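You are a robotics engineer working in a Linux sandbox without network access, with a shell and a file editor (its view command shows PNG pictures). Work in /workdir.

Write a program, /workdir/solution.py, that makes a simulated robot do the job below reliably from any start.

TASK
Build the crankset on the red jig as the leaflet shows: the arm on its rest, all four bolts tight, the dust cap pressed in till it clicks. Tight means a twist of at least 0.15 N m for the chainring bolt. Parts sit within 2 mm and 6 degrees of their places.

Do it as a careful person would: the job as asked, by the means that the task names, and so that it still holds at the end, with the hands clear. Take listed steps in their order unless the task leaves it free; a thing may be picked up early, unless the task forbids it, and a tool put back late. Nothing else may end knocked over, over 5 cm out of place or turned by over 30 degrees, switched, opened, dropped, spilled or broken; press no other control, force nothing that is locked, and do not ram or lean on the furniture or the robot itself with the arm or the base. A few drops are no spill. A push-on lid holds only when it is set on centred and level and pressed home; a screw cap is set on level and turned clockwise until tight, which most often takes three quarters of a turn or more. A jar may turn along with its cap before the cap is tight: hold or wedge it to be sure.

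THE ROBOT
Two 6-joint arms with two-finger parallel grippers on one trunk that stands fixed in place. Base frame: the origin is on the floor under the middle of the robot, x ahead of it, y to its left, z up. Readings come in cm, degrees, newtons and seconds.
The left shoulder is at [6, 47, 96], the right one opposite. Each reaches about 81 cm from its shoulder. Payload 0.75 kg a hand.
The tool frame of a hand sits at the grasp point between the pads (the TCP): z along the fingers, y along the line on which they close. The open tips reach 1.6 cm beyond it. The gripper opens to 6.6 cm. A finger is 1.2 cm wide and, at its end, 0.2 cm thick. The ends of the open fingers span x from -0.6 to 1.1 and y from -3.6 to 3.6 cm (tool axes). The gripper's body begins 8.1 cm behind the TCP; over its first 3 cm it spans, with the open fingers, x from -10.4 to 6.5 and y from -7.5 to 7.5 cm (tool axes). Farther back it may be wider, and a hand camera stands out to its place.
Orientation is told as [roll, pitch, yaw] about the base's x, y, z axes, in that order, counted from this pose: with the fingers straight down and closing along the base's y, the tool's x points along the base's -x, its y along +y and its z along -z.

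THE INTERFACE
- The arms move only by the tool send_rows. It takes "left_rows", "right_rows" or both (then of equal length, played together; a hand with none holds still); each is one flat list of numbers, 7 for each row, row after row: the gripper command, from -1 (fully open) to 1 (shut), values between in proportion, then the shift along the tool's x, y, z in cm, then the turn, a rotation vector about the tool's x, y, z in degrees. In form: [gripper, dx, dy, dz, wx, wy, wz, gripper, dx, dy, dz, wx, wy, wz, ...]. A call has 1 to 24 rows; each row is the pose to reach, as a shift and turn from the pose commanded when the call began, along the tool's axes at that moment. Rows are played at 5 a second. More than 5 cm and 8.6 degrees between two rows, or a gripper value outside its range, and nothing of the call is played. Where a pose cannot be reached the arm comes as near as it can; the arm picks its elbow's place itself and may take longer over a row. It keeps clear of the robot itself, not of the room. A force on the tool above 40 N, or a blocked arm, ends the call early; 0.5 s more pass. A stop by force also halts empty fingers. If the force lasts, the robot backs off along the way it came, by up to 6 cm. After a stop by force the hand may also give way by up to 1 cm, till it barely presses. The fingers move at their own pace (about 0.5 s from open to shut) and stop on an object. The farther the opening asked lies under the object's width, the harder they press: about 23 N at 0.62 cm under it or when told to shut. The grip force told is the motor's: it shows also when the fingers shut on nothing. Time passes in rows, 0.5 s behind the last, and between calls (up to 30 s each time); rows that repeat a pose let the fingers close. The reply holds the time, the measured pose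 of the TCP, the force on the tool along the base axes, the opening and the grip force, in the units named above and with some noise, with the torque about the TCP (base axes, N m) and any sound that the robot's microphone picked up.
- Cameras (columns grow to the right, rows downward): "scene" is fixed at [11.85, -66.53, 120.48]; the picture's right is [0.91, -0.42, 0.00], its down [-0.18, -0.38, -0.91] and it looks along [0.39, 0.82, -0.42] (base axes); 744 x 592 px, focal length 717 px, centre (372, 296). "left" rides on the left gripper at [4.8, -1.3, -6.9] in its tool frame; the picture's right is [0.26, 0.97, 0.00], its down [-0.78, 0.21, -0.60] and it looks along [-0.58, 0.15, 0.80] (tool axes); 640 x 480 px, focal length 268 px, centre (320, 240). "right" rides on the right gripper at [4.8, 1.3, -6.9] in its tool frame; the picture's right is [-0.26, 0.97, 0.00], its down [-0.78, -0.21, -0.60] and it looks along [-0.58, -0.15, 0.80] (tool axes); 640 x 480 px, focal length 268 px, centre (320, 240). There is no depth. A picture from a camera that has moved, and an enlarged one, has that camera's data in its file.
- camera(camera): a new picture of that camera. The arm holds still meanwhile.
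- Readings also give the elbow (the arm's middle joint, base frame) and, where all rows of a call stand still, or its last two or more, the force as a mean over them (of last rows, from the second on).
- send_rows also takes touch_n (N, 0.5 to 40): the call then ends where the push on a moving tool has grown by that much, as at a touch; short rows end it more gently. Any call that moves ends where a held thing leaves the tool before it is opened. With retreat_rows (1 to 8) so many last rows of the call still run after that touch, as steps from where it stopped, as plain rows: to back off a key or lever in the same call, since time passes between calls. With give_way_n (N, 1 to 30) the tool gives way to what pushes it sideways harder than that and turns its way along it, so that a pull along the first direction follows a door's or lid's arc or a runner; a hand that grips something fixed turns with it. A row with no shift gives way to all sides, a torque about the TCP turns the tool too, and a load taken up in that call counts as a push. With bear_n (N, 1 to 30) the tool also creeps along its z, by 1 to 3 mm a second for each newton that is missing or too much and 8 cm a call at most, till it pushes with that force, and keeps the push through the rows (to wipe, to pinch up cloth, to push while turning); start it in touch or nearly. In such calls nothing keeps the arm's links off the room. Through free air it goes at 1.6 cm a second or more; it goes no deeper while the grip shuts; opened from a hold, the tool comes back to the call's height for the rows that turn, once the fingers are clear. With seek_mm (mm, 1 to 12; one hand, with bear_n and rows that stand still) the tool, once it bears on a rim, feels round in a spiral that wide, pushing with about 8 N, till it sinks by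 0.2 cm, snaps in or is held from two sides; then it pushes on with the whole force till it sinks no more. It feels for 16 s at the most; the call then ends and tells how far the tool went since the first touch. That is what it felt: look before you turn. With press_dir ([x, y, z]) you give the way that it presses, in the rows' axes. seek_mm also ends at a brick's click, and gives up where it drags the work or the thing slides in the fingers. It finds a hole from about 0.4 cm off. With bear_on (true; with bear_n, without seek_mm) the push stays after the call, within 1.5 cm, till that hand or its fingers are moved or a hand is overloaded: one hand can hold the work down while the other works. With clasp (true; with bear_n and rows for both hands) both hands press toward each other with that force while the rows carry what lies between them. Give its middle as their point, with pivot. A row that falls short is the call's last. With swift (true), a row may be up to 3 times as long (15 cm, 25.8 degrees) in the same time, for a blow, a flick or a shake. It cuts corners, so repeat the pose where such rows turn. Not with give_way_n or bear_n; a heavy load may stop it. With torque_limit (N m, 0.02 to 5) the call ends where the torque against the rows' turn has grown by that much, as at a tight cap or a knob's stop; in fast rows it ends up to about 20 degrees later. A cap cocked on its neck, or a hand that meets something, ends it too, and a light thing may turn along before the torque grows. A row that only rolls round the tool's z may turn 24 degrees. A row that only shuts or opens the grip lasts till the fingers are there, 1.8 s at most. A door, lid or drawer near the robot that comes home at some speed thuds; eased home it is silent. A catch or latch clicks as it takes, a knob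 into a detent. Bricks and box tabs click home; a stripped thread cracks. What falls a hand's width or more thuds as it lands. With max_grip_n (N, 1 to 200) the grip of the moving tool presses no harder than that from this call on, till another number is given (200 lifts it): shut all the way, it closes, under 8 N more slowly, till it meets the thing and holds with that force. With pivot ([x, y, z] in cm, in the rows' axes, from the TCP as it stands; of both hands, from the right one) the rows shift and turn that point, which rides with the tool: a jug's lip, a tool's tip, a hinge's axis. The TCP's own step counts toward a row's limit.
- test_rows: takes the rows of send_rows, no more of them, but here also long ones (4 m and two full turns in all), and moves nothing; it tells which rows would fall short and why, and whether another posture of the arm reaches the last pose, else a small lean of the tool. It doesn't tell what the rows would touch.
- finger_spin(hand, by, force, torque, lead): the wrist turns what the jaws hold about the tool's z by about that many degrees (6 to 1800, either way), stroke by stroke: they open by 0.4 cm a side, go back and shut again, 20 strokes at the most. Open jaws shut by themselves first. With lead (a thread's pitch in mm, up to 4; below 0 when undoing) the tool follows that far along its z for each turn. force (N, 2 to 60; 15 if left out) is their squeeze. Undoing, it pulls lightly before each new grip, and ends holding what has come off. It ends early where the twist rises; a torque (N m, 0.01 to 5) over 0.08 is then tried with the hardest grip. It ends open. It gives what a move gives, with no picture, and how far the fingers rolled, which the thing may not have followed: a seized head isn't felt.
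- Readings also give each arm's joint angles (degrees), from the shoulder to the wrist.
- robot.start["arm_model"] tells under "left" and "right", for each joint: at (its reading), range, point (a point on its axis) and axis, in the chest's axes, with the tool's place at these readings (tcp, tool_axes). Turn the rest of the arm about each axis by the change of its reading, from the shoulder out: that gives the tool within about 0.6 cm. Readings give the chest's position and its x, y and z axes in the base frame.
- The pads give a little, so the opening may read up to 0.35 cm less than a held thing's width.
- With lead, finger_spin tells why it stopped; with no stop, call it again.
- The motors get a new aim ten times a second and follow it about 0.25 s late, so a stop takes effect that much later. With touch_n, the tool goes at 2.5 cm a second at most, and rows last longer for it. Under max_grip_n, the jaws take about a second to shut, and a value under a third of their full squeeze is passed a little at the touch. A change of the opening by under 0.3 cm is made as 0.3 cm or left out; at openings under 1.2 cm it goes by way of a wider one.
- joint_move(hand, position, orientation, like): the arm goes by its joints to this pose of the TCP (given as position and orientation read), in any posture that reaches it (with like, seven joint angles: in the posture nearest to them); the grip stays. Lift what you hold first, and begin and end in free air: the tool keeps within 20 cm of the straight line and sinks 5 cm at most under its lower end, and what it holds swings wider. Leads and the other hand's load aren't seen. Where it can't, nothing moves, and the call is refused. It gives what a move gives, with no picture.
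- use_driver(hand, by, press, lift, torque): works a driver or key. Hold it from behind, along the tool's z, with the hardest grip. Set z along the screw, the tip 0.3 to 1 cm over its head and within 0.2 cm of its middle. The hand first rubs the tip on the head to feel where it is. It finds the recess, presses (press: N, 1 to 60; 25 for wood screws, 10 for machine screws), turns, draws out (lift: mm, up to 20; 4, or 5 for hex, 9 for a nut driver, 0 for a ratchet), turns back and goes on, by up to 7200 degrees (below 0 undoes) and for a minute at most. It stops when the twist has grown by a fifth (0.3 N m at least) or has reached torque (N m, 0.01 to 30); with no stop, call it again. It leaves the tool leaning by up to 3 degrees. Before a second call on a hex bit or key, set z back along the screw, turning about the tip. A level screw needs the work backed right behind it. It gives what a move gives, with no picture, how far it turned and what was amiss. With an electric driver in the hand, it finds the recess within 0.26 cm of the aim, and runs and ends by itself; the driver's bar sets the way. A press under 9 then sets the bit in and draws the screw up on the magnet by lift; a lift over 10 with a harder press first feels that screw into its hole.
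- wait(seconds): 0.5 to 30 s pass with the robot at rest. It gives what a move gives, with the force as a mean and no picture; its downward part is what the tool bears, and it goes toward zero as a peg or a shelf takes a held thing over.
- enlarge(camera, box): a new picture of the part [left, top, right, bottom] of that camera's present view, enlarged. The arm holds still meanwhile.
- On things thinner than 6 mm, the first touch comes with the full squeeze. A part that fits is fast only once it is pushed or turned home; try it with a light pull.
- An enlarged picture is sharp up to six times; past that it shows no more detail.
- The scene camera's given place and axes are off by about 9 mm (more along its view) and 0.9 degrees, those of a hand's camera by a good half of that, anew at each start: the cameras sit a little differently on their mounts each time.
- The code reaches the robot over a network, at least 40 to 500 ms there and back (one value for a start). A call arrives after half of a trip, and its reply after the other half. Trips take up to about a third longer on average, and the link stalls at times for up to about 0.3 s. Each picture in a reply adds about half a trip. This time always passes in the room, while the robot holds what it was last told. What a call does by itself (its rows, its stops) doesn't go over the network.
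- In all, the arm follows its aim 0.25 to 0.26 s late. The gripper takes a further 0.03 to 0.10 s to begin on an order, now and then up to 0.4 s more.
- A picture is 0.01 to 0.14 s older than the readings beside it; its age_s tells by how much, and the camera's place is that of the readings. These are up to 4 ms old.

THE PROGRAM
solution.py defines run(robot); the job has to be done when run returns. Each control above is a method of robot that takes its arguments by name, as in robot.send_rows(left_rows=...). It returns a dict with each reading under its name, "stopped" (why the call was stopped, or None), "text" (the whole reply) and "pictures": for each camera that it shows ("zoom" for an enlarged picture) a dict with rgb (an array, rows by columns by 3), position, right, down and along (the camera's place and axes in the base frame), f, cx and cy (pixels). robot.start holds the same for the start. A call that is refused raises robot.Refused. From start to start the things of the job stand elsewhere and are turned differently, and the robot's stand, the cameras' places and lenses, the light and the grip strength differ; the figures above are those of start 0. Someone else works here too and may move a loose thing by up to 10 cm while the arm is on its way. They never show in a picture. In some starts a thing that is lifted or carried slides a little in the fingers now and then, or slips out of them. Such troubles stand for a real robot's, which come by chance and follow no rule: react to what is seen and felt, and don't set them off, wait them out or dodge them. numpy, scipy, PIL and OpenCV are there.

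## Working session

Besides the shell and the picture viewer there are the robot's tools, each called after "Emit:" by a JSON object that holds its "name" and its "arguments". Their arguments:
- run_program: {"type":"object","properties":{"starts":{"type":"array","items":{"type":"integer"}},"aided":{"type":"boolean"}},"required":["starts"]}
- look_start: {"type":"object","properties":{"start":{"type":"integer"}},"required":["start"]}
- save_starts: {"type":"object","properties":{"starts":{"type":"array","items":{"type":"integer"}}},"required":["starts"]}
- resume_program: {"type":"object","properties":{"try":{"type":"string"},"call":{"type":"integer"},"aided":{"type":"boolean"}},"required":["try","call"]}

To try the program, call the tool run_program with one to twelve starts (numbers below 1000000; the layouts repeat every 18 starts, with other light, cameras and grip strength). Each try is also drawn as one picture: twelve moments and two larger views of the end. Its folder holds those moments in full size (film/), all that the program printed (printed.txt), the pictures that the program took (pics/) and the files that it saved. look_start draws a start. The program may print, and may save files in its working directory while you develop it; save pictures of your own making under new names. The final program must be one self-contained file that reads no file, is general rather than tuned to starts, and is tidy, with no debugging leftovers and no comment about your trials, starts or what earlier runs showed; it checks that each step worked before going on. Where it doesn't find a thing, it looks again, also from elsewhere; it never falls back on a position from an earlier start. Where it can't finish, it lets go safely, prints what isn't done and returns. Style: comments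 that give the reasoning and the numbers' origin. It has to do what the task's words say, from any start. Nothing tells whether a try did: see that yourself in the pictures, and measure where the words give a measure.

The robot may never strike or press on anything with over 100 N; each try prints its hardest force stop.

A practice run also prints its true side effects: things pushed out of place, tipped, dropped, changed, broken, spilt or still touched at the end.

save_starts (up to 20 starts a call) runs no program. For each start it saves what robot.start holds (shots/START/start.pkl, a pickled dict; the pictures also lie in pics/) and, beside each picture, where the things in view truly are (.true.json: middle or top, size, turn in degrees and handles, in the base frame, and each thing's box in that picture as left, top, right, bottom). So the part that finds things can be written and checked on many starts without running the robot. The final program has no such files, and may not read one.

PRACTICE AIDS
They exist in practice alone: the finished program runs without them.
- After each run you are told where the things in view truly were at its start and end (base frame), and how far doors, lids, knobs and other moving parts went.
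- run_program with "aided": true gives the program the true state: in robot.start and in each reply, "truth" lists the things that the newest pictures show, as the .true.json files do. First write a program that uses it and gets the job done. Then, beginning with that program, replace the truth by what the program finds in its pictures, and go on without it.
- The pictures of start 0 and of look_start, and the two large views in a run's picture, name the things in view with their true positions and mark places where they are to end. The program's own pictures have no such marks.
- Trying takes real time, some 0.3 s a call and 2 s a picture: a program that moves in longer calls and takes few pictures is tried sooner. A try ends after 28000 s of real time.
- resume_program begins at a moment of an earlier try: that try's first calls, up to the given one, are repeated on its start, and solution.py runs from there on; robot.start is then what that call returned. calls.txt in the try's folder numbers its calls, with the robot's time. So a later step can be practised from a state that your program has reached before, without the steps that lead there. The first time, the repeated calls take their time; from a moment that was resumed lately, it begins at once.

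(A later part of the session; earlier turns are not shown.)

```bash
cd /workdir && cat src/k_job.py src/z_run.py
```

```text
# ---------------------------------------------------------------------------------------------
# The job, in the leaflet's order.
# ---------------------------------------------------------------------------------------------

TRIES = 7
THREAD_PITCH = 0.125
THREAD_START = 0.26  # a bolt drops this far into its nut before the thread takes it
THREAD_LENGTH = NUT_TOP - THREAD_START - BOLT_SEAT
CAP_SEAT = CRANK_SEAT + HUB_TOP - PLUG_LENGTH
STROKE_OPENING = BOLT.width + 0.7
STROKE_GRIP = (SHANK_LENGTH + 0.15) * UP  # low on the head, since the fingers creep up as they turn
STROKE_PRESS = 0.2  # they also press down, or they would lift the nut out of its pocket

JIG_SHIFT = 4.2  # nothing may end over 5 cm out of place
# Pulled by the near post on the rest's side, the jig trails straight toward the left shoulder.
JIG = Kind("jig", jig_shape, 2 * POST_RADIUS, 360, JIG_BLOCKS[:1], lambda h: (HOLES[3] + 2.3 * UP, 1))

# Where loose parts may lie, and from where to look for them, in the crank board's frame.
LOOSE_ZONE = np.array([(-11, -2, 0, 36, 17.5, 0, 0, 0)])
STATIONS = ([("right", x, y) for x, y in ((-10, -10), (10, -10), (-26, -9), (13, 4), (-22, 7))]
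            + [("left", x, y) for x, y in ((-26, -10), (-38, -6), (-24, 7))])


class Job(Mechanic):
    def __init__(self, robot):
        super().__init__(robot)
        self.jig = self.jig_home = self.hole_angles = None
        self.upset = False  # whether the last thing tried went wrong

    def steps(self):
        """(what, whether later steps depend on it, method, arguments)."""
        def four(text, step, vital=True):
            return [(f"{text} {i + 1}", vital, step, i) for i in range(4)]

        bolts = zip(four("bolt", self.fit_bolt), four("running down bolt", self.run_down))
        return ([("finding the jig and the crank board", True, self.get_bearings),
                 ("finding the sleeve nuts and the dust cap", True, self.survey),
                 ("finding the chainrings", True, self.find_rings),
                 ("drawing the jig within reach", False, self.draw_jig_near)]
                + four("sleeve nut", self.fit_nut)
                + [("small chainring", True, self.fit_plate, SMALL_RING, POST_TOP)]
                + four("spacer", self.fit_spacer)
                + [("large chainring", True, self.fit_plate, LARGE_RING, LARGE_RING_SEAT),
                   ("crank", True, self.fit_plate, CRANK, CRANK_SEAT)]
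                + [step for pair in bolts for step in pair]
                + [("taking the hex key", False, self.take_key),
                   ("handing the hex key over", False, self.key_to_left)]
                + four("tightening bolt", self.tighten, False)
                + [("handing the hex key back", False, self.key_to_right),
                   ("putting the hex key away", False, self.return_key),
                   ("dust cap", True, self.fit_cap), ("pressing the dust cap in", False, self.press_cap),
                   ("pushing the jig back", False, self.push_jig_back)])

    def of_kind(self, kind):
        return [part for part in self.parts if part.kind.upright is kind]

    def hole(self, i, level):
        """The i-th post, farthest first, at a height over the table; x points outward."""
        return self.jig @ turn(2, self.hole_angles[i]) @ shift(5.2, 0, level)

    def place_jig(self, pose):
        """Enter the jig where it is seen, with all that is on it."""
        pose = flat(*pose[:2, 3], TABLE, yaw_of(pose))
        for part in self.parts:
            if part.fitted:
                part.pose = pose @ inv(self.jig) @ part.pose
        self.jig = pose
        self.furnish("jig", pose, JIG_BLOCKS)

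    def find_jig(self):
        """The jig stands loose, and may have been pushed."""
        arm = self.left
        view = arm.look() if arm.load else self.look_from(arm, apply(self.jig, (4, 0, 3)), 14)
        if self.of_kind(CRANK)[0].fitted:
            guess = raised(self.jig, CRANK_SEAT)
            found = find(view, crank_shape, guess, (0.7, 0.7, 0.1, 0.2, 0.2, 3), count=1500)
            if found.share < 0.35:
                found = match(view, CRANK, guess, 5)
        else:
            found = find_slab(view, redness, jig_shape, PLATE, PLATE_TOP, self.jig, 1.5, 0.1)
        show("jig", view, (crank_shape if self.of_kind(CRANK)[0].fitted else jig_shape, found.pose))  # DEV
        dbg("  jig", found.share, to_steps(inv(self.jig) @ found.pose))  # DEV
        if found.share > 0.3:
            self.place_jig(found.pose)

    def get_bearings(self):
        left, right = self.arms
        for arm in self.arms:
            arm.anchor()
        if self.jig is None:
            self.place_jig(self.learn_arm(left, redness, jig_shape, PLATE, PLATE_TOP, JIG_BLOCKS,
                                          JIG_SIGHTS))
            self.jig_home = self.jig
        self.hole_angles = sorted(HOLE_ANGLES, key=lambda a: -norm(apply(self.jig, polar(5.2, a)) - left.base))
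        board = self.learn_arm(right, woodness, board_shape, BOARD, BOARD_TOP, BOARD_BLOCKS,
                               BOARD_SIGHTS)
        self.furnish("board", board, BOARD_BLOCKS)
        # Each arm's own frame may be a cm off; the jig, seen by both, brings them together.
        end = np.array([14.0, 0.0, PLATE_TOP])
        view = self.look_from(right, apply(self.jig, end), 24)
        found = find_slab(view, redness, jig_shape, PLATE, PLATE_TOP, self.jig, 1.2, 0.1)
        gap = (apply(self.jig, end) - apply(found.pose, end)) * (1, 1, 0) * (found.share > 0.25)
        show("cross", view, (jig_shape, found.pose))  # DEV
        dbg("  cross", found.share, apply(self.jig, end) - apply(found.pose, end), yaw_of(self.jig) - yaw_of(found.pose))  # DEV
        right.base, self.board = right.base + gap, shift(*gap) @ board
        self.furnish("board", self.board, BOARD_BLOCKS)
        self.parts = [Part(kind, self.board @ place) for kind, places in
                      ((SPACER, SPACER_PEGS), (BOLT, BOLT_CUPS), (CRANK, [CRANK_STAND]))
                      for place in places]

    def sweep(self):
        """Views of all the ground where loose parts may lie, then the same from two other sides."""
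        for swing in (0, 45, -45):
            for side, x, y in STATIONS:
                try:
                    view = self.look_from(getattr(self, side), apply(self.board, (x, y, 0)), 17, swing)
                except Unreachable:
                    continue
                show("over", view)  # DEV
                self.map_table(view)
                yield view

    def survey(self):
        def missing():
            return [kind for kind, count in ((NUT, 4), (CAP, 1)) if len(self.of_kind(kind)) < count]

        zone = placed(self.board, LOOSE_ZONE)[0]
        for i, view in enumerate(self.sweep()):
            for part in self.small_parts(view, missing(), zone) if missing() else ():
                if part.kind.upright in missing():
                    self.parts.append(part)
                if not missing():
                    break
            if i >= 2 and not missing():  # the first three views also show where the table is bare
                break
        if missing():
            raise Unreachable(f"a {missing()[0].name} is nowhere to be seen")
        self.parts.sort(key=lambda part: norm(part.pose[:3, 3] - self.left.base))

    def search(self, part, radius=13.0):
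        """A small part that is not near where it was may have rolled anywhere."""
        try:
            super().search(part, radius)
        except Unreachable:
            zone = placed(self.board, LOOSE_ZONE)[0] + (0, 0, 0, 0, 0, 10, 0, 0)
            for view in self.sweep() if part.kind.small else ():
                for found in self.small_parts(view, [part.kind.upright], zone):
                    part.kind, part.pose, part.lost = found.kind, found.pose, False
                    return
            raise

    def find_rings(self):
        """Their board lies beyond the jig's left end, the small ring first."""
        small = Part(SMALL_RING, self.jig @ shift(-20, -3, RING_STAND))
        self.search(small, 11)
        large = Part(LARGE_RING, shift(*polar(-RING_SPACING, yaw_of(self.jig))) @ small.pose)
        self.search(large, 9)
        x, y, _ = small.pose[:3, 3] - large.pose[:3, 3]
        middle = (small.pose[:2, 3] + large.pose[:2, 3]) / 2
        self.furnish("rings", flat(*middle, TABLE, np.degrees(np.arctan2(y, x))),
                     RING_BOARD_BLOCKS)
        self.parts += [small, large]

    def draw_jig_near(self):
        """The hex key has to stand upright, and so nearly do fingers that turn a bolt beside the
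        crank's arm.  Where the farthest bolt is too far for that, the jig is drawn toward the
        shoulder, or as the ring board lets it; if it can be helped, so little that it may stay."""
        arm, far = self.left, apply(self.jig_home, polar(5.2, self.hole_angles[0]))
        if arm.reach(far) < KEY_REACH[0]:
            return
        way = JIG_SHIFT if arm.reach(far) - JIG_SHIFT < KEY_REACH[-1] else arm.reach(far) - KEY_REACH[0]
        moves = polar(-way, arm.bearing(far) + np.arange(0, 61, 5))
        gaps = clearance(self.furniture["rings"], np.c_[PLATE, np.ones(4), np.zeros(4)],
                         [shift(*move) @ self.jig_home for move in moves])
        move = moves[np.argmax(gaps.clip(None, 0.8))]
        goal = shift(*move) @ self.jig_home
        if norm((goal - self.jig)[:2, 3]) < 0.7:
            return
        swept = widened(np.vstack([placed(shift(*(-back * move)) @ goal, JIG.blocks)
                                   for back in (0, 0.3, 0.6)]), 1.0)
        if way > JIG_SHIFT:
            self.shelve_crank(raised(goal, CRANK_SEAT), swept)
        self.clear_away(swept)
        self.use(arm)
        # The joints' friction reads as some 30 N on a long arm, so the hand leans to shorten it.
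        tools = self.jig @ JIG.grasps
        cost = (self.grasp_costs(arm, Part(JIG, self.jig), self.jig)
                + ((norm(wrist_of(tools) - arm.base, axis=-1) - 48).clip(0) / 3) ** 2)
        if not np.isfinite(cost.min()):
            raise Unreachable("the jig's post cannot be reached")
        target = tools[np.unravel_index(np.argmin(cost), cost.shape)]
        dbg("  post", np.array(np.unravel_index(np.argmin(cost), cost.shape)) * (10, 5), cost.min(), norm(wrist_of(target) - arm.base))  # DEV
        arm.travel(self.room(), raised(target, 3.5), opening=JIG.width + 1.4)
        arm.go(raised(target, 1.5), target, pace=2)
        arm.settle(target, (0.2, 0.2))
        arm.grip(0)
        if not self.holds(arm, JIG):
            raise Mishap("the jig's post is not in the fingers")
        held = inv(arm.tool) @ self.jig
        try:
            arm.drag((goal - self.jig)[:3, 3])
        finally:
            self.place_jig(arm.tool @ held)
        arm.grip(JIG.width + 1.4)
        arm.go(raised(arm.tool, 3.5), free=False)
        self.find_jig()
        dbg("  drawn", to_steps(inv(self.jig_home) @ self.jig), to_steps(inv(self.jig_home) @ goal))  # DEV

    def shelve_crank(self, goal, swept):
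        """A jig that is drawn far covers the only ground where the crank can change hands.  So
        the left hand gets the crank first, and lays it down to the side."""
        crank = self.of_kind(CRANK)[0]
        if crank.lost:
            self.search(crank)
        if crank.pose[2, 3] > TABLE + 1:
            self.bring_in_reach(crank, goal)
        if clearance(swept, underside(CRANK.blocks), crank.pose) < 0:
            self.map_table(self.look_from(self.left, apply(self.jig_home, (-28, -15, 0)), 20))
            there = self.grasp_costs(self.left, crank, goal)
            cost, arm, spot = self.best_detour(crank, there, [self.left], swept)
            dbg("  shelve", cost, spot[:3, 3], yaw_of(spot))  # DEV
            if not np.isfinite(cost):
                raise Unreachable("the crank cannot be laid aside")
            self.move(arm, crank, spot)

    def push_jig_back(self):
        """The loaded jig takes over 20 N, more than the soft waist gives.  So it is walked: a push
        near one end of the plate's side takes little over half of that."""
        def astray():
            marks = np.array([(0, 0, 0), (*PLATE.mean(0), 0)])
            gaps = norm(apply(self.jig, marks) - apply(self.jig_home, marks), axis=1)
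            return gaps.max() > JIG_SHIFT + 0.4

        if self.jig is None or not astray():
            return
        self.find_jig()
        for _ in range(9):
            if not astray():
                return
            if place_of(inv(self.jig) @ self.jig_home)[1] < 1:
                break
            # Turned by over 14 degrees, or the other way, a corner would meet the ring board.
            turned = wrap(yaw_of(self.jig) - yaw_of(self.jig_home))
            self.swing_jig(*((-4.5, 10.7, -14 - turned) if turned > -7 else (13.0, -1.6, -turned)))
        if astray():
            raise Unreachable("the jig is not back in its place")

    def swing_jig(self, x, pivot, angle):
        """Shut fingers push on the plate's near side at x; friction leaves it a pivot farther along."""
        arm, normal = self.left, self.jig[:3, 1]
        before, target = (self.jig @ grasp_at(np.array([x, PLATE[0, 1] - back, 0.55]), 70, 50)
                          for back in (1.9, 0.5))
        arm.travel(self.room(), raised(before, 3), opening=0.0)
        arm.go(before, pace=1.5)
        arm.go(target, pace=1.0, free=False)
        try:
            arm.drag(normal * np.radians(angle) * (x - pivot))
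        finally:
            angle = np.degrees(-arm.miss(target, TIP)[:3] @ normal / (x - pivot))
            self.place_jig(self.jig @ flat(pivot, 0, 0, angle) @ shift(-pivot))
        back = shift(*(-1.5 * normal)) @ arm.tool
        arm.go(back, back @ shift(z=-5), free=False)
        self.find_jig()
        dbg("  swung", angle, to_steps(inv(self.jig_home) @ self.jig))  # DEV

    def fit_part(self, part, goal, entry, landmark, place, drop=0.15, **options):
        """Fetch a part, put it in its place, and look that it is there.  It drops the last bit,
        since fingers that press on a ring outside the posts would tip it off the nuts."""
        arm, goal = self.left, self.fetch(part, goal)
        tapper = self.insert(arm, goal, entry, landmark, place, **options)
        if entry - drop > 0.45:
            depth = tapper.play([tapper.level(d, 1) for d in np.linspace(0.5, entry - drop, 3)])[2]
            dbg("  seat", depth, entry)  # DEV
        self.let_go(arm)
        part.pose = goal
        found = self.sight(arm, part, 0.4)
        if found.share < 0.3:  # its neighbours hide some of it
            part.lost = True
            raise Mishap(f"the {part.kind.name} has not stayed in its place")
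        if found.share > GOOD_SHARE and norm(found.pose[:3, 3] - goal[:3, 3]) > 0.3 + 0.3 * (part.kind is CAP):
            part.pose = found.pose
            raise Mishap(f"the {part.kind.name} is not seated")
        part.fitted = True

    def fit_nut(self, i):
        post = flat(*self.hole(i, POST_TOP)[:3, 3], yaw_of(self.jig))
        try:
            self.fit_part(self.of_kind(NUT)[i], post @ flat(0, 0, -FLANGE, 30), FLANGE, post_shape, post)
        except Unreachable as mishap:
            crank = self.of_kind(CRANK)[0]
            if crank.pose[2, 3] < TABLE + 1:
                raise
            self.bring_in_reach(crank, raised(self.jig, CRANK_SEAT))  # it has to leave its stand anyway
            if crank.pose[2, 3] > TABLE + 1:
                raise
            raise Mishap(f"{mishap}, but the crank is now out of the way") from mishap

    def fit_spacer(self, i):
        self.fit_part(self.of_kind(SPACER)[i], self.hole(i, SPACER_SEAT), NUT_TOP - SPACER_SEAT,
                      lambda eye: barrel_shape(eye, SPACER_SEAT - NUT_SEAT), self.hole(i, NUT_SEAT),
                      drop=0.5)

    def fit_plate(self, kind, level):
        """A ring or the crank goes over all four nuts; the crank would hide them from the camera."""
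        self.fit_part(self.of_kind(kind)[0], raised(self.jig, level), NUT_TOP - level,
                      stack_shape(level), self.jig, aside=(-2.2 * (kind is CRANK), 0, 0))

    def fit_bolt(self, i):
        """Once in, a bolt must not be lifted, as its nut would come along; so it feels its depth."""
        ledge = self.hole(i, 0)[:3, :3] @ (0.75, 0, SPIDER_TOP - NUT_TOP)
        self.fit_part(self.of_kind(BOLT)[i], self.hole(i, NUT_TOP - THREAD_START), THREAD_START,
                      lobe_shape(self.hole_angles[i]), self.hole(i, NUT_SEAT), ledge=ledge)

    def fit_cap(self):
        self.abandon_key()
        self.park(self.right)
        self.left.heard_click = False
        self.fit_part(self.of_kind(CAP)[0], raised(self.jig, CAP_SEAT + 0.3), 0.3, hub_shape,
                      raised(self.jig, CRANK_SEAT))

    def best_stroke(self, room, seat):
        """Its cost, the lean, and the headings from which and to which the fingers turn a bolt.

        The hand's balls have a margin of some 0.25 cm, which may be used up beside the crank's arm.
        """
        tools = seat @ np.array([[grasp_at(STROKE_GRIP, h, lean) for lean in LEANS] for h in HEADINGS])
        lack = -clearance(room, hand_balls(STROKE_OPENING), tools)
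        cost = (self.left.strain(tools, 1.0) + (LEANS / 30) ** 2
                + np.where(lack < 0.6, 25 * (lack - 0.1).clip(0), np.inf))
        options = []
        for span in (20, 30, 40, 50, 70, 100, 150):  # a swift row turns by 25 degrees at most
            worst = np.max([np.roll(cost, -k, 0) for k in range(span // HEADING_STEP + 1)], 0)
            i, j = np.unravel_index(np.argmin(worst), worst.shape)
            options.append((worst[i, j] + 150 / span, LEANS[j], HEADINGS[i] + span, HEADINGS[i]))
        dbg("  strokes", min(options))  # DEV
        return min(options)

    def run_down(self, i):
        """Turn a bolt with the fingers till it is seated, and as tight as they get it."""
        arm, part, seat = self.left, self.of_kind(BOLT)[i], self.hole(i, BOLT_SEAT)
        cost, lean, first, last = self.best_stroke(self.room(part), seat)
        if not np.isfinite(cost):
            raise Unreachable("the fingers have no room to turn a bolt")
        span, opening = first - last, STROKE_OPENING

        def hand(heading, height=0.0):
            return raised(seat, height) @ grasp_at(STROKE_GRIP, heading, lean)

        def head():
            """The bolt's pose, seen from above; pictures put it some 0.1 cm too high."""
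            arm.travel(self.room(), raised(hand(first - span / 2), 3.8), opening=opening)
            view = arm.zoom(ball(apply(seat, 1.7 * UP), 1.7))
            found = max((find(view, head_shape, raised(seat, z), (0.12, 0.12, 0.15, 0.1, 0.1, 0.01))
                         for z in (0.1, 0.45, 0.8)), key=lambda f: f.share)
            show("head", view, (head_shape, found.pose))  # DEV
            dbg("  head", found.share, to_steps(inv(seat) @ found.pose))  # DEV
            if found.share < GOOD_SHARE:
                raise Mishap("a bolt's head is not to be seen")
            return found.pose

        def strokes(heights):
            """The wrist trails the fingers by about a row, so it rests that long at either end.
            A gentle grip (some 9 N) slips on a seated head without shoving the jig."""
            rows, forth = [], np.linspace(first, last, int(np.ceil(span / 25)) + 1)
            for height, lower in zip(heights, [*heights[1:], 0]):
                rows += [(h, height - STROKE_PRESS, 0.9) for h in (*forth[1:], last)]
                rows += [(h, lower + 0.05, opening) for h in (*forth[-2::-1], first)]
            aims, _ = arm.commands([hand(h, height) for h, height, _ in rows])
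            arm.send(aims, [row[2] for row in rows], swift=True)

        def recess():
            view = arm.zoom(ball(apply(seat, BOLT_LENGTH * UP), 1.2))
            return yaw_of(self.see_head(view, seat, (0.0, 0.2, 0.4)))

        def twist(start, end):
            arm.send(arm.commands([hand(h, -STROKE_PRESS) for h in np.linspace(start, end, 6)])[0])

        def wring():
            """One slow stroke with the hardest grip; tells whether the bolt has stayed behind.

            The recess looks the same every 60 degrees, so it is judged after 40 at most.
            """
            middle = max(last, first - 40)
            arm.grip(0)
            before = recess()
            twist(first, middle)
            seated = wrap(before - recess() - 20, 60) + 20 < 0.4 * (first - middle)
            dbg("  wring", seated, arm.width, arm.reply["left_grip_force"], np.dot(arm.reply["left_ft_torque"], arm.tool[:3, 2]), wrap(yaw_of(arm.tool) - yaw_of(hand(first))), TRUTH(seat[:3, 3]))  # DEV
            if seated and middle > last:
                twist(middle, max(last, first - 70))
            arm.grip(opening)
            arm.go(hand(first), free=False)
            return seated

        x, y, z = place_of(head())
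        left = THREAD_LENGTH if z - seat[2, 3] > 0.7 else max(z - seat[2, 3] - 0.15, 0)
        seat = flat(x, y, seat[2, 3], yaw_of(seat))
        arm.go(raised(hand(first, left), 2.5), hand(first, left), pace=2.5)
        # Each stroke loses some 3 degrees, and up to half a turn passes before the thread takes.
        strokes(np.arange(left, -THREAD_PITCH / 2, -THREAD_PITCH * (span - 3) / 360).clip(0))
        for _ in range(10):
            if wring():
                break
            strokes([0] * (150 // span))
        arm.go(raised(arm.tool, 2.5), free=False)
        part.pose = head()
        if part.pose[2, 3] - seat[2, 3] > 0.3:
            raise Mishap("a bolt has not gone all the way down")
        if norm(part.pose[:2, 3] - self.hole(i, 0)[:2, 3]) > 0.25:
            self.find_jig()
            part.pose = self.hole(i, part.pose[2, 3] - TABLE)

    def tighten(self, i):
        """The twist has to read twice what is asked, or a third more after a long turn: from where
        the fingers left a bolt, 40 degrees alone add more than is asked."""
        if not self.has_key(self.left):
            raise Unreachable("the hex key is not at hand")
        part, turned = self.of_kind(BOLT)[i], 0.0
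        for _ in range(6):
            self.seat_key(part, -self.hole(i, 0)[:3, 0])
            try:
                twist, angle = self.twist_key()
            finally:
                self.draw_key(part)
            part.pose, turned = part.pose @ turn(2, -angle), turned + angle
            dbg("  twisted", twist, turned)  # DEV
            if twist >= (0.2 if turned > 40 else TWIST):
                print(f"Bolt {i + 1} is tight: the wrist reads {twist:.2f} N m.")
                return
        raise Unreachable(f"a bolt has taken only {twist:.2f} N m")

    def press_cap(self):
        """Shut fingers press on the cap's middle, harder each time, till it clicks, and then once
        more, since it may click before it is all the way home."""
        arm, part = self.left, self.of_kind(CAP)[0]
        grasp, _ = self.plan(arm, part, part.pose)
        arm.travel(self.room(), raised(part.pose @ grasp, 3.5), opening=CAP.width + GAP)
        found = self.sight(arm, part, 0.5)
        target = raised(found.pose @ grasp, CAP_HEIGHT - 0.68 + 0.1)
        arm.go(raised(target, 1.5), opening=0.0)
        for force in (10, 16, 22, 28):
            clicked = arm.heard_click
            arm.go(raised(target, 0.6), target, pace=1.0, free=False)
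            arm.settle(target, (0.15, 0.2))
            arm.bear_down(force)
            dbg("  pressed", force, arm.miss(target, TIP), arm.heard_click)  # DEV
            if clicked and force > 10:
                break
        arm.go(raised(target, 3.0), free=False)
        arm.grip(CAP.width + GAP)
        self.sight(arm, part, 0.5)  # DEV
        if not arm.heard_click:
            raise Mishap("the dust cap has not clicked")

    def recover(self):
        """After a mishap: get the hands clear, and put down whatever they still hold."""
        for arm in self.arms:
            part = arm.load
            if part and not self.holds(arm, part.kind):
                (x, y, _), arm.load = place_of(arm.tool @ arm.held), None
                if norm(part.pose[:2, 3] - (x, y)) > 2:  # else it has likely fallen back where it was
                    part.pose, part.lost = flat(x, y, part.pose[2, 3]), True
            if arm.load and part.kind is KEY:
                continue  # it has to go back into its holder
            if not arm.load:
                arm.grip(min(6.6, max(arm.opening, arm.width + 0.8, 2.0)))
            if arm.tool[2, 3] < TABLE + 20:
                arm.go(raised(arm.tool, 3.0), pace=1.5, free=False)
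            arm.anchor()
            if arm.load and part.kind.small:
                spots, cost = self.spots(part, [arm])
                goals = spots[:, None] @ np.array([turn(2, a) for a in range(0, 360, 30)])
                cost = cost[:, None] + arm.strain(goals @ inv(arm.held))
                self.set_down(arm, goals[np.unravel_index(np.argmin(cost), cost.shape)])
            elif arm.load:
                self.set_down(arm, part.pose)

    def persist(self, step, *arguments):
        for attempt in range(TRIES):
            try:
                if self.upset:
                    at_jig = self.parts and norm((self.left.tool - self.jig)[:2, 3]) < 11
                    self.recover()
                    if at_jig:
                        self.find_jig()
                    self.upset = False
                return step(*arguments)
            except (Mishap, self.robot.Refused, ValueError, cv2.error) as mishap:
                self.upset = True  # the last two come of a picture in which nothing can be fitted
                dbg("MISHAP", mishap, "" if isinstance(mishap, Mishap) else traceback.format_exc()[-900:])  # DEV
                if isinstance(mishap, Unreachable) or attempt == TRIES - 1:
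                    raise Unreachable(mishap) from mishap
                print(f"Trying again: {mishap}.")

    def withdraw(self):
        """Empty hands, away from the work."""
        for action in (self.key_to_right, self.return_key, self.abandon_key, self.push_jig_back,
                       lambda: self.park(self.left), lambda: self.park(self.right)):
            try:
                self.persist(action)
            except Mishap as mishap:
                print(f"While withdrawing: {mishap}.")


def run(robot):
    job = Job(robot)
    steps, undone = job.steps(), []
    for i, (text, vital, *step) in enumerate(steps):
        try:
            job.persist(*step)
        except Mishap as mishap:
            print(f"Giving up on {text}: {mishap}.")
            undone += [later[0] for later in steps[i:]] if vital else [text]
            if vital:
                break
    job.withdraw()
    print("Not done: " + "; ".join(undone) + "." if undone else "The crankset is built.")
```

```bash
cd /workdir && cat src/g_arm.py
```

```text
# ---------------------------------------------------------------------------------------------
# Moving.  Each soft joint stops short of its command by an angle that depends on the way it
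# last ran (friction), so commands lead the wanted angle by that much; the leads are learned.
# ---------------------------------------------------------------------------------------------

FULL_STRETCH = 59.0  # of 60.6 from shoulder to wrist; beyond it, friction reads as over 40 N
PLAY = np.array([0.16, 0.96, 0.5, 0.15, 0.18, 0.18])  # half the friction band of each joint
STILL = np.array([0.02, 0.02, 0.03, 0.05, 0.04, 0.1])  # smaller steps are not worth making
FINE_JOINTS = [1, 3, 4, 5]
STIFFNESS = np.array([43, 265, 227, 10.4, 37, 10.4])  # N m a radian, measured under load
TIP = np.array([0.32, 0.0, 1.6])  # midway between the fingers' ends, in the tool frame


class Mishap(Exception):
    """A step went wrong and may be tried again."""


class Unreachable(Mishap):
    """A step cannot be done from where things are."""


class Arm(Model):
    def __init__(self, robot, side):
        super().__init__(side)
        self.robot = robot
        self.bias, self.opening, self.learned = np.zeros(3), 6.6, np.zeros(6)
        self.heard_click = False
        self.bumps = []  # poses in which the hand has met something that is not in the model
        self.bend = 1  # the wrist is bent down; -1 while it is bent up, for the hex key
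        self.table_rise = 0.0  # how much higher than thought this arm has felt the table
        self.take(robot.start)
        self.aim = self.reading
        self.load = self.held = None  # the part in the fingers, and its pose in the tool frame

    def take(self, reply):
        self.reply = reply
        self.heard_click |= any(word in str(reply.get("heard")) for word in ("click", "snap"))
        self.reading = read_pose(reply, self.side)
        self.width = reply[self.side + "_width"]
        self.q = backward(self.shoulder, shift(*self.bias) @ self.reading)

    @property
    def tool(self):
        return self.true_pose(self.q)

    def strain(self, tools, above=3.0):
        """How awkward each pose is; infinite where it, or the pose `above` it, is out of reach.

        A nearly straight arm or wrist is close to a singularity, where it moves inexactly.
        """
        _, _, elbow, roll, pitch, spin = np.moveaxis(self.joints_for(tools), -1, 0)
        pitch = pitch * self.bend
        out = wrist_of(tools) - self.base
        stretch = np.maximum(norm(out, axis=-1), norm(out + above * UP, axis=-1))
        cost = (((stretch - 54).clip(0) / 3) ** 2 + ((32 - pitch).clip(0) / 10) ** 2
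                + (roll / 70) ** 2 + (spin / 110) ** 2)
        for bump in self.bumps:  # within 4 cm and 30 degrees of it
            cost = cost + 4 * ((norm((tools - bump)[..., :3, 3], axis=-1) < 4)
                               & ((tools * bump)[..., :3, :3].sum((-1, -2)) > 2.73))
        return np.where((stretch < FULL_STRETCH - 0.2) & (pitch > 13) & (pitch < 120) & (elbow < 168)
                        & (np.abs(roll) < 85) & (np.abs(spin) < 160), cost, np.inf)

    def bearing(self, point):
        return np.degrees(np.arctan2(point[1] - self.base[1], point[0] - self.base[0]))

    def reach(self, point):
        return norm((point - self.base)[:2])

    def slack(self, q):
        """The command under which each joint rests amid its friction band: weight pulls it down."""
        reach = norm((wrist_of(forward(self.shoulder, q)) - self.shoulder)[:2])
        return q + self.learned + np.array([0, -0.025 * reach, -0.5, 0, 0.08, 0])

    def view_from(self, picture):
        """A picture's data tell the hand's pose without the readings' small steady error."""
        view = View(self, picture)
        error = forward(self.shoulder, view.q)[:3, 3] - self.reading[:3, 3] - self.bias
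        self.bias = self.bias + (0.15 if self.bias.any() else 1) * error.clip(-0.1, 0.1)
        self.q = view.q
        return view

    def look(self):
        view = self.view_from(self.robot.camera(camera=self.side)["pictures"][self.side])
        self.lens = view.f, view.centre
        return view

    def zoom(self, points, most=6.0):
        """An enlarged picture that just holds these points."""
        f, centre = self.lens
        p = apply(inv(self.tool @ self.mount), np.reshape(points, (-1, 3)))
        u = centre + f * p[:, :2] / np.maximum(p[:, 2:], 1.0)
        size = np.array([640, 480])
        half = size * np.clip((np.ptp(u, axis=0) / size).max(), 1 / most, 1) / 2
        middle = np.clip((u.min(0) + u.max(0)) / 2, half, size - half)
        box = [int(round(x)) for x in (*(middle - half), *(middle + half))]
        return self.view_from(self.robot.enlarge(camera=self.side, box=box)["pictures"]["zoom"])

    def anchor(self, tool=None):
        """Rows count from a command that is never told; an absolute move makes it known."""
        q = self.slack(self.q if tool is None else self.joints_for(tool))
        aim, mirror = forward(self.shoulder, q), 1 if self.side == "right" else -1
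        like = np.insert(q * (mirror, 1, 1, mirror, 1, mirror), 2, 0)  # as the readings count them
        angles = Rotation.from_matrix((aim @ FINGERS_DOWN)[:3, :3]).as_euler("xyz", degrees=True)
        try:
            self.take(self.robot.joint_move(hand=self.side, position=aim[:3, 3].tolist(),
                                            orientation=angles.tolist(), like=like.tolist()))
        except self.robot.Refused as refusal:
            dbg("REFUSED", refusal)  # DEV
            return  # the command as reckoned stays good to some millimetres
        self.aim = aim

    def send(self, aims, openings=None, **options):
        """Play commanded poses, one to a row or more if it is long, in as few calls as can be."""
        rows, longest = [(self.aim, self.opening)], 3 if options.get("swift") else 1
        for aim, opening in zip(aims, openings or [self.opening] * len(aims)):
            last, step = rows[-1][0], to_steps(inv(rows[-1][0]) @ aim)
            most = 23.5 if norm(step[:5]) < 1e-6 else 8.5  # a mere roll may be faster
            count = int(max(norm(step[:3]) / 4.9, norm(step[3:]) / most) / longest) + 1
            rows += [(last @ from_steps(step * (i + 1) / count), opening) for i in range(count)]
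        for first in range(1, len(rows), 24):
            part = rows[first:first + 24]
            numbers = [[np.clip(1 - opening / 3.3, -1, 1), *to_steps(inv(self.aim) @ pose)]
                       for pose, opening in part]
            self.take(self.robot.send_rows(**{self.side + "_rows": np.ravel(numbers).tolist()},
                                           **options))
            self.aim, self.opening = part[-1]
            if self.reply["stopped"]:
                self.aim = forward(self.shoulder, self.slack(self.q))  # it stays where it is
                if "left the tool" not in self.reply["stopped"]:
                    self.bumps.append(self.tool)
                raise Mishap(f"the {self.side} arm stopped: {self.reply['stopped']}")

    def between(self, start, end, pace):
        """Poses from start to end, `pace` cm or 2.4 times as many degrees apart at most."""
        move = end[:3, 3] - start[:3, 3]
        spin = to_steps(inv(start) @ end)[3:]
        count = max(norm(move) / pace, norm(spin) / min(7.4, 2.4 * pace))
        # The last steps are short, so that the lagging arm cuts no corner and does not overshoot.
        times = np.arange(1, np.ceil(count) + 1) / max(np.ceil(count), 1) if count > 1 else [1.0]
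        if norm(move) > 1.5 and pace > 1:
            times = np.r_[times[:-1], 1 - 0.4 / len(times), 1 - 0.12 / len(times), 1]
        poses = [shift(*(t * move)) @ start @ from_steps(np.r_[0, 0, 0, t * spin]) for t in times]
        for i, pose in enumerate(poses):
            out = wrist_of(pose) - self.base
            poses[i] = shift(*(out * min(0, FULL_STRETCH / norm(out) - 1))) @ pose
        return poses

    def route(self, targets, pace, start=None):
        """Long turns are split as the joints go, since the short way round may pass their stops."""
        poses, here = [], self.tool if start is None else start
        for target in targets:
            qa, qb, origin = self.joints_for(here), self.joints_for(target), place_of(here)
            pieces = int(np.abs(qa - qb)[[0, 3, 5]].sum() / 165) + 1
            for share in np.arange(1, pieces) / pieces:
                middle = self.true_pose(qa + share * (qb - qa))
                middle[:3, 3] = origin + share * (target[:3, 3] - origin)
                poses, here = poses + self.between(here, middle, pace), middle
            poses, here = poses + self.between(here, target, pace), target
        return poses

    def commands(self, poses):
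        """Commands that lead each joint by its friction, and the way in which each ran last."""
        aims, turning_point, way = [], self.q.copy(), np.zeros(6)
        for pose in poses:
            q = self.joints_for(pose)
            step = q - turning_point
            runs = (np.abs(step) > STILL) | (step * way > 0)
            way = np.where(runs, np.sign(step), way)
            turning_point = np.where(runs, q, turning_point)
            aims.append(forward(self.shoulder, self.slack(q) + way * PLAY))
        return aims, way

    def go(self, *targets, pace=3.6, opening=None, free=True):
        """Straight lines through the targets.  In free air, what is missed is learned."""
        before, poses = self.q, self.route(targets, pace)
        aims, way = self.commands(poses)
        self.opening = self.opening if opening is None else opening
        self.send(aims)
        if norm(self.miss(poses[-1], TIP) / (3, 3, 3, 12)) > 1:
            self.aim = forward(self.shoulder, self.slack(self.q))
            raise Mishap(f"the {self.side} hand has not arrived")
        if free:
            wanted = self.joints_for(poses[-1])
            ran = (way != 0) & (np.abs(wanted - before) > 0.3)
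            self.learned = self.learned + 0.3 * ran * np.clip(wanted - self.q, -1.5, 1.5)
            self.robot.notes.append(("go", self.side, before, wanted, self.q, way, backward(self.shoulder, self.aim), self.reply["time"], self.load and self.load.kind.name))  # DEV

    def travel(self, blocks, *targets, opening=None):
        """Up, over and down to the first target, just high enough for the hand and its load."""
        balls = hand_balls(max(self.width, opening or 0))
        if self.load:
            bulk = underside(self.load.kind.blocks)
            balls = np.vstack([balls, np.c_[apply(self.held, bulk[:, :3]), bulk[:, 3]]])
        ends = self.tool, targets[0]
        margin = min(1.5, clearance(blocks, balls, ends).max())
        for level in TABLE + np.arange(2, 24, 1.5):
            corners = [raised(end, level - end[2, 3]) if end[2, 3] < level else end for end in ends]
            crossing = corners[:1] + self.route(corners[1:], 1.5, corners[0])
            if clearance(blocks, balls, crossing).min() >= margin:
                break
        # The arm trails its command and cuts corners, so it goes a little higher on a long way.
        extra = min(1.5, 0.15 * norm(ends[0][:2, 3] - ends[1][:2, 3]))
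        corners = [raised(end, level + extra - end[2, 3]) for end in ends if end[2, 3] < level + extra]
        self.go(*corners, *targets, opening=opening)

    def fine_step(self, point, miss):
        """Joint steps that shift `point` (tool frame) and turn the heading by `miss`.

        The waist and the elbow stay put: their long levers make their steps too coarse.
        """
        tool, slopes, step = self.tool, [], np.zeros(6)
        for joint in FINE_JOINTS:
            other = self.true_pose(self.q + 0.01 * np.eye(6)[joint])
            slopes.append(self.miss(other, point, tool) / 0.01)
        step[FINE_JOINTS] = np.linalg.solve(np.array(slopes).T, miss)
        return step

    def miss(self, target, point, tool=None):
        """The shift of `point` and the turn about the upright that lead to the target."""
        tool = self.tool if tool is None else tool
        return np.r_[apply(target, point) - apply(tool, point), to_steps(target @ inv(tool))[5]]

    def settle(self, target, tolerance):
        """Trim the fingers' ends onto a target; tolerance: (sideways, upright)."""
        tapper, miss = Tapper(self, target, TIP), self.miss(target, TIP)
        for _ in range(4):
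            if norm(miss[:2]) < tolerance[0] and abs(miss[2]) < tolerance[1]:
                break
            miss = tapper.tap(0.2, 0.0)
            tapper.deepen(-0.7 * miss[2])
        return miss

    def grip(self, opening, **options):
        self.opening = opening
        self.send([self.aim], **options)

    def roll(self, angle, **options):
        """Turn the last joint alone, clockwise seen from behind."""
        self.send([self.aim @ turn(2, angle * share) for share in (1 / 3, 2 / 3, 1)], **options)

    def relax(self):
        """Stop pressing: command each joint to where it is."""
        self.send([forward(self.shoulder, self.slack(self.q))])

    def bear_down(self, force):
        """Push straight down with the fingers' ends, then let up.

        Each joint is bent by just its share of the force; a command that merely lay deeper would
        push sideways as well.  A friction of up to 8 N fades while the push lasts.
        """
        q, tip = self.q, apply(self.tool, TIP)
        levers = np.array([(tip - apply(self.true_pose(q + step), TIP))[2]
                           for step in 0.01 * np.eye(6)]) / np.radians(0.01) / 100
        bend = np.degrees(force * levers / STIFFNESS) + PLAY * np.clip(levers / 0.05, -1, 1)
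        self.send([forward(self.shoulder, self.slack(q) + share * bend)
                   for share in (0.2, 0.4, 0.55, 0.7, 0.85, 1, 1, 1, 1, 1, 0.6, 0.3, 0)])

    def sink(self, depth):
        """Lower the hand by the shoulder alone, so that it does not creep sideways once it is
        stopped; gives how far it has sunk."""
        command, level = backward(self.shoulder, self.aim), self.tool[2, 3]
        command[1] += np.degrees(depth / self.reach(self.tool[:3, 3]))
        self.send([forward(self.shoulder, command)])
        return level - self.tool[2, 3]

    def drag(self, way):
        """Pull or push something heavy along the table, in short steps, till it has come this far.

        The load bends the soft joints, so what they lag is added to their commands; not so for
        the shoulder, which would only press down or lift.  A hand that lags far waits for that.
        """
        start, lead, length = self.tool, np.zeros(6), norm(way)
        poses = [shift(*(way * far / length)) @ start for far in np.arange(0.4, length + 1.5, 0.35)]
        aims, i = self.commands(poses)[0], 0
        for _ in range(len(poses) + 20):
            self.send([forward(self.shoulder, backward(self.shoulder, aims[i]) + lead)])
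            dbg("   drag", i, self.miss(poses[i], TIP), lead, self.reply[self.side + "_contact_force"])  # DEV
            if -self.miss(start, TIP)[:3] @ way / length > length - 0.15:
                break
            lead += (self.joints_for(poses[i]) - self.q) * (0.4, 0, 0.2, 0.2, 0.2, 0.2)
            i = min(i + (norm(self.miss(poses[i], TIP)[:2]) < 1.0), len(poses) - 1)
        self.relax()

    def viewpoint(self, blocks, point, distance, swing=0.0, lean=0.0):
        """A pose that points at `point`, as near as may be to this distance, swing and lean."""
        wishes = [(distance + back, swing + aside, more) for back in (0, 3, 7, 12)
                  for aside in range(-45, 46, 15) for more in LEANS]
        poses = np.array([reach_to(point, self.bearing(point) + s, k, d) for d, s, k in wishes])
        cost = 0.3 * self.strain(poses) + (((wishes - np.array([distance, swing, lean]))
                                            / (3, 25, 15)) ** 2).sum(1)
        cost[clearance(blocks, hand_balls(self.opening), poses) < 1.2] = np.inf
        if not np.isfinite(cost.min()):
            raise Unreachable(f"the {self.side} hand cannot look there")
        return poses[np.argmin(cost)]


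def reach_to(point, heading, lean, back=0.0):
    """The tool pose with the fingers' ends at `point`, or `back` short of it."""
    return shift(*point) @ tool_axes(heading, lean) @ shift(*(-TIP - back * UP))


def raised(pose, height):
    return shift(0, 0, height) @ pose


class Tapper:
    """Sets a held part down again and again.  Each move lands some 0.5 mm off at random, more
    than most fits allow, so the mean miss is trimmed away and a lucky tap goes in."""

    def __init__(self, arm, target, point):
        self.arm, self.point, self.target, self.count = arm, point, target, 0
        self.command = arm.slack(arm.q + arm.fine_step(point, arm.miss(target, point)))
        self.down = arm.fine_step(point, [0, 0, -1, 0])
        self.last = arm.slack(arm.q)

    def aim_at(self, target):
        self.command = self.command + self.arm.fine_step(
            self.point, self.arm.miss(target, self.point, self.target))
        self.target = target

    def level(self, depth, way, command=None):
        command = self.command if command is None else command
        return command + depth * self.down + way * PLAY[1] * np.eye(6)[1]

    def deepen(self, depth):
        self.command = self.command + depth * self.down

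    def play(self, commands):
        self.arm.send([forward(self.arm.shoulder, c) for c in commands])
        return self.arm.miss(self.target, self.point)

    def land(self):
        """Come down onto a surface near the target, with some 3 N, and let up at once.

        The last of the way is the shoulder's alone, so that a stopped hand does not creep.
        """
        sink = np.degrees(1 / self.arm.reach(self.target[:3, 3])) * np.eye(6)[1]
        rows = [self.level(-0.4, 1) + depth * sink for depth in (0, 0.3, 0.55, 0.8, 0.8)]
        return self.play([self.level(-0.8, 1)] + rows + [self.level(-0.4, 0) + 0.4 * sink])

    def tap(self, lift, press):
        """Up by `lift`, over, and down till `press` under the target; gives what is missing."""
        rows = [self.level(-lift, -1, self.last)] * (self.count > 0) + [self.level(-lift, -1)]
        miss = self.play(rows + [self.level(depth, 1) for depth in (-lift / 2, min(press, 0.05), press)])
        self.last, self.count = self.command, self.count + 1
        gain = max(0.35, 0.9 / self.count)
        self.command = self.command + self.arm.fine_step(self.point, miss * (gain, gain, 0, gain))
        dbg("     tap", turn(2, -self.arm.q[0])[:3, :3] @ miss[:3] * 10, miss[3])  # DEV
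        return miss

    def feel(self, press):
        """Tap till two taps end equally deep, so on a surface; gives its depth under the target."""
        total = 0.0
        for i in range(5):
            depth = self.tap(0.3, press)[2]
            self.aim_at(raised(self.target, -depth))
            total += depth
            if i and abs(depth) < 0.08:
                break
        return total
```

```bash
cd /workdir && grep -n "HOLDER\|KEY_STAND\|BOARD_BLOCKS\|^KEY\|HANDLE_HEIGHT\|BOARD_TOP" src/d_shapes.py src/h_survey.py src/i_handle.py | head -30; grep -n "def key_shape" -A22 src/d_shapes.py; grep -n "def board_shape" -A22 src/d_shapes.py; grep -v "sunk\|tap \[" runs/036_start15/dbg.txt | cut -c1-230 | grep -n "key" | head -50
```

```text
src/d_shapes.py:19:BOARD_TOP = 1.7
src/d_shapes.py:47:    return prism(BOARD, 0.25, BOARD_TOP, eye, 36, 0.03)
src/d_shapes.py:59:KEY_FLATS, HANDLE_HEIGHT = 0.6, 10.9
src/d_shapes.py:60:HANDLE_BODY = (np.vstack([np.eye(3), -np.eye(3)]), ball(HANDLE_HEIGHT * UP, np.array([4, 0.9, 0.9])))
src/d_shapes.py:160:    bar = shift(z=HANDLE_HEIGHT) @ turn(1, 90)
src/d_shapes.py:164:        ray = np.array([3.35 * end, 0, HANDLE_HEIGHT]) - eye
src/d_shapes.py:317:KEY = Kind("hex key", key_shape, 1.8, 180,
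src/h_survey.py:190:        for z in (guess[2, 3], TABLE + BOARD_TOP, TABLE):
152:def key_shape(eye):
153-    """The hex key: origin at its tip, x along the handle and toward a corner of the shaft."""
154-    corners = hexagon(KEY_FLATS)
155-    shows = polar(1, np.arange(30, 360, 60)) @ eye > KEY_FLATS / 2
156-    shaft = [segment(corners[i], corners[(i + 1) % 6], 5, 0.2) for i in np.flatnonzero(shows)]
157-    for corner in corners[shows != np.roll(shows, 1)]:
158-        shaft += [segment(corner, corner + 2 * UP, 14), segment(corner + 2 * UP, corner + 8.6 * UP, 14)]
159-    shaft = np.vstack(shaft + [wall(eye, 0.68, 8.7, 10, 4, 0)])
160-    bar = shift(z=HANDLE_HEIGHT) @ turn(1, 90)
161-    edges = [shaft[~behind(shaft[:, :3], eye, HANDLE_BODY)],
162-             moved(bar, wall(apply(inv(bar), eye), 0.93, -4.3, 4.3, 14, 0))]
163-    for end in (-1, 1):  # the outline of a box's end whose edges are rounded by 0.65
164-        ray = np.array([3.35 * end, 0, HANDLE_HEIGHT]) - eye
165-        across = np.cross(ray, (end, 0, 0))
166-        axes = np.array([v / norm(v) for v in (np.cross(across, ray), across)])
167-        normals = polar(1, np.linspace(-55, 55, 9))[:, :2] @ axes
168-        points = eye + ray + 0.65 * normals + np.clip(3 * normals, -1, 1) * (0, 0.25, 0.25)
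169-        edges.append(np.c_[points, np.cross(normals, ray / norm(ray))])
170-    return np.vstack(edges)
171-
172-
173-def lobe_shape(angle):
174-    """The end of the spider's arm at this angle, in a sleeve nut's frame with x outward."""
46:def board_shape(eye):
47-    return prism(BOARD, 0.25, BOARD_TOP, eye, 36, 0.03)
48-
49-
50-def about(shape, m):
51-    """The same shape, told in a frame that lies at m in its own."""
52-    return lambda eye: moved(inv(m), shape(apply(m, eye)))
53-
54-
55-NUT_FLATS, FLANGE, NUT_HEIGHT, BARREL = 1.4, 0.3, 1.68, 0.492
56-SPACER_RADIUS, SPACER_HEIGHT = 0.79, 0.355
57-BOLT_LENGTH, SHANK_LENGTH, HEAD_RADIUS, SHANK_RADIUS = 1.9, 1.1, 0.65, 0.39
58-CAP_RADIUS, CAP_HEIGHT, PLUG_LENGTH = 1.4, 1.3, 0.6
59-KEY_FLATS, HANDLE_HEIGHT = 0.6, 10.9
60-HANDLE_BODY = (np.vstack([np.eye(3), -np.eye(3)]), ball(HANDLE_HEIGHT * UP, np.array([4, 0.9, 0.9])))
61-RING_THICKNESS, SPIDER_THICKNESS, HUB_TOP = 0.3, 0.5, 2.7
62-
63-# Heights over the table at which the parts sit on the jig.
64-NUT_SEAT = POST_TOP - FLANGE
65-NUT_TOP = NUT_SEAT + NUT_HEIGHT
66-SPACER_SEAT = POST_TOP + RING_THICKNESS
67-LARGE_RING_SEAT = SPACER_SEAT + 0.4
68-CRANK_SEAT = LARGE_RING_SEAT + RING_THICKNESS
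5:[21 39 1m] == 23 taking the hex key
6:[26 53 1m]   key gripped [-0.09  0.03  0.32  0.13] 1.7
7:[27 56 1m] == 24 handing the hex key over
8:[27 56 1m]   key reach 63.526 26.036
9:[30 65 2m]   key 0.895 [ 0.16 -0.45 -0.11 -0.5   0.77  0.36]
10:[32 67 2m]   key 0.866 [ 0.01 -0.01 -0.01  0.03  0.07 -0.03]
12:[37 76 2m] == 29 handing the hex key back
15:[45 86 2m]   key 0.865 [ 0.01  0.07  0.05  0.04 -0.08  0.48]
16:[45 86 2m] == 30 putting the hex key away
17:[48 97 3m]   key over [0. 0. 0.] [-0.01 -0.    0.06  0.16]
18:[52 100 3m]   key tap 4.163 []
19:[53 102 3m]   key over [-0.11  0.1   0.  ] [ 0.07 -0.18  0.08  0.05]
20:[56 105 3m]   key tap 4.257 []
21:[57 107 3m]   key over [ 0.02 -0.21  0.  ] [-0.03 -0.11  0.07 -0.25]
22:[60 109 3m]   key tap 4.266 []
23:[61 111 3m]   key over [0.16 0.21 0.  ] [-0.02 -0.15  0.04 -0.23]
24:[64 113 3m]   key tap 4.263 []
25:[65 115 3m]   key over [-0.3  -0.05  0.  ] [ 0.05  0.04 -0.03  0.16]
26:[68 118 3m]   key tap 4.273 []
27:[69 119 3m]   key over [ 0.28 -0.18  0.  ] [ 0.   -0.04 -0.    0.28]
28:[72 122 3m]   key tap 4.268 []
29:[73 124 3m]   key over [-0.1   0.35  0.  ] [ 0.04  0.08 -0.01 -0.05]
30:[75 125 3m]   key tap 4.452 []
31:[76 127 4m]   key over [-0.18 -0.35  0.  ] [-0.    0.1   0.08  0.14]
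32:[79 130 4m]   key tap 4.275 []
33:[80 132 4m]   key over [0.4  0.15 0.  ] [-0.04  0.05 -0.07  0.05]
34:[83 134 4m]   key tap 4.276 []
35:[84 136 4m]   key over [-0.42  0.17  0.  ] [-0.   -0.26  0.17 -0.36]
36:[87 139 4m]   key tap 4.288 []
37:[88 141 4m]   key over [ 0.2  -0.43  0.  ] [-0.03  0.16  0.14  0.23]
38:[91 143 4m]   key tap 4.263 []
39:[92 145 4m]   key over [0.15 0.47 0.  ] [ 0.05 -0.05 -0.05 -0.34]
40:[95 147 4m]   key tap 4.278 []
41:[96 150 4m]   key over [-0.45 -0.26  0.  ] [-0.04  0.14 -0.1   0.01]
42:[100 153 5m]   key tap 4.27 []
43:[101 155 5m]   key over [ 0.53 -0.12  0.  ] [-0.07  0.05 -0.04  0.07]
44:[104 157 5m]   key tap 4.281 []
45:[105 159 5m]   key over [-0.32  0.46  0.  ] [-0.1   0.07 -0.   -0.04]
46:[108 162 5m]   key tap 4.294 []
47:[109 164 5m]   key over [-0.08 -0.58  0.  ] [-0.01  0.16 -0.04  0.02]
48:[112 166 5m]   key tap 4.287 []
49:[113 168 5m]   key over [0.46 0.39 0.  ] [ 0.08  0.05 -0.07 -0.03]
50:[116 170 6m]   key tap 4.294 []
51:[117 173 6m]   key over [-0.62  0.03  0.  ] [ 0.05 -0.17  0.1  -0.18]
52:[120 175 6m]   key tap 4.282 []
53:[121 177 6m]   key over [ 0.45 -0.45  0.  ] [-0.05  0.21 -0.09  0.35]
54:[125 180 6m]   key tap 4.273 []
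55:[126 183 6m]   key over [-0.03  0.65  0.  ] [-0.03 -0.06 -0.04 -0.34]
56:[129 185 6m]   key tap 4.299 []
57:[129 185 6m] MISHAP the hex key does not go into its holder 
```

```bash
cd /workdir && cat dev/e24.py dev/e22.py; grep -n "MISHAP\|swung\|drawn\|jig " runs/036_start8/dbg.txt | cut -c1-200; ls runs/036_start15 | head -30
```

```text
def ORDER(job,steps,first):
    yield 0
    x,y=job.jig_home[:2,3]
    if x>61:
        yield from (1,2,3,33)
    else:
        b=job.of_kind(BOLT)[0]; b.fitted=True; b.pose=job.hole(0,BOLT_SEAT)
        for k in range(3):
            if time.time()-T0<8*60: yield from (23,24,29,30)
LIMIT=14
def _steps(job):
    return [(s[0],s[1] and not s[0].startswith('running'),*s[2:]) for s in _S(job)]
_S=Job.steps; Job.steps=_steps; TRIES=5
class Late(Exception): pass
_dbg=dbg
def dbg(*a):
    _dbg(*a)
    if time.time()-T0>LIMIT*60: raise Late('wall time')
LIMIT=100
1:[0 0 0m] == 0 finding the jig and the crank board
28:[55 111 3m] == 3 drawing the jig within reach
98:[150 288 9m]   jig 0.941 [-0.13 -0.2   0.03 -0.01  0.    6.26]
99:[150 288 9m]   drawn [ -3.27 -10.56   0.     0.     0.     6.39] [ -3.22 -10.2    0.     0.     0.     0.  ]
100:[150 288 9m] == 33 pushing the jig back
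101:[152 290 9m]   jig 0.934 [-0.01 -0.01  0.01  0.    0.01 -0.01]
122:[179 325 10m]   jig 0.834 [-0.27  0.38 -0.01  0.11 -0.01  7.29]
123:[179 325 10m]   swung -16.951 [-3.36 -6.99  0.    0.    0.   -3.27]
136:[197 350 11m] MISHAP the left hand has not arrived 
137:[203 361 11m] MISHAP the left hand has not arrived 
138:[209 372 11m] MISHAP the left hand has not arrived 
139:[216 384 12m]   jig 0.835 [-0.09  0.1  -0.02  0.06 -0.03  4.19]
140:[218 386 12m]   jig 0.841 [ 0.02 -0.04 -0.01 -0.03  0.05  0.  ]
158:[242 417 13m]   jig 0.871 [ 0.09  0.5  -0.01  0.05 -0.01 -3.47]
159:[242 417 13m]   swung 8.105 [-3.07 -4.49  0.    0.    0.   -3.69]
160:[243 420 13m] MISHAP the left hand has not arrived 
161:[250 429 13m]   jig 0.832 [ 0.01 -0.04 -0.01  0.01  0.01 -0.02]
162:[252 431 13m]   jig 0.832 [ 0.    0.01 -0.    0.01  0.02  0.02]
163:[253 435 13m] MISHAP the left hand has not arrived 
165:[260 444 13m]   jig 0.801 [-0.02  0.03 -0.01 -0.01  0.01 -0.01]
166:[262 446 14m]   jig 0.827 [-0.   -0.02 -0.01 -0.01  0.02  0.  ]
167:[263 449 14m] MISHAP the left hand has not arrived 
168:[270 457 14m]   jig 0.838 [ 0.01 -0.    0.01  0.01  0.    0.02]
169:[272 459 14m]   jig 0.83 [-0.02 -0.01  0.    0.02 -0.04 -0.02]
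170:[273 463 14m] MISHAP the left hand has not arrived 
calls.txt
ck00_0.pkl
ck23_21.pkl
ck24_27.pkl
ck29_37.pkl
ck30_45.pkl
dbg.txt
film
film.png
log.pk
notes.pkl
pics
printed.txt
solution.py
v0021_cross.jpg
v0030_key.jpg
v0032_key.jpg
v0039_load.jpg
v0045_key.jpg
v0049_holder.jpg
v0054_holder.jpg
v0058_holder.jpg
v0062_holder.jpg
v0066_holder.jpg
v0070_holder.jpg
v0074_holder.jpg
v0077_holder.jpg
v0081_holder.jpg
v0085_holder.jpg
v0089_holder.jpg
```

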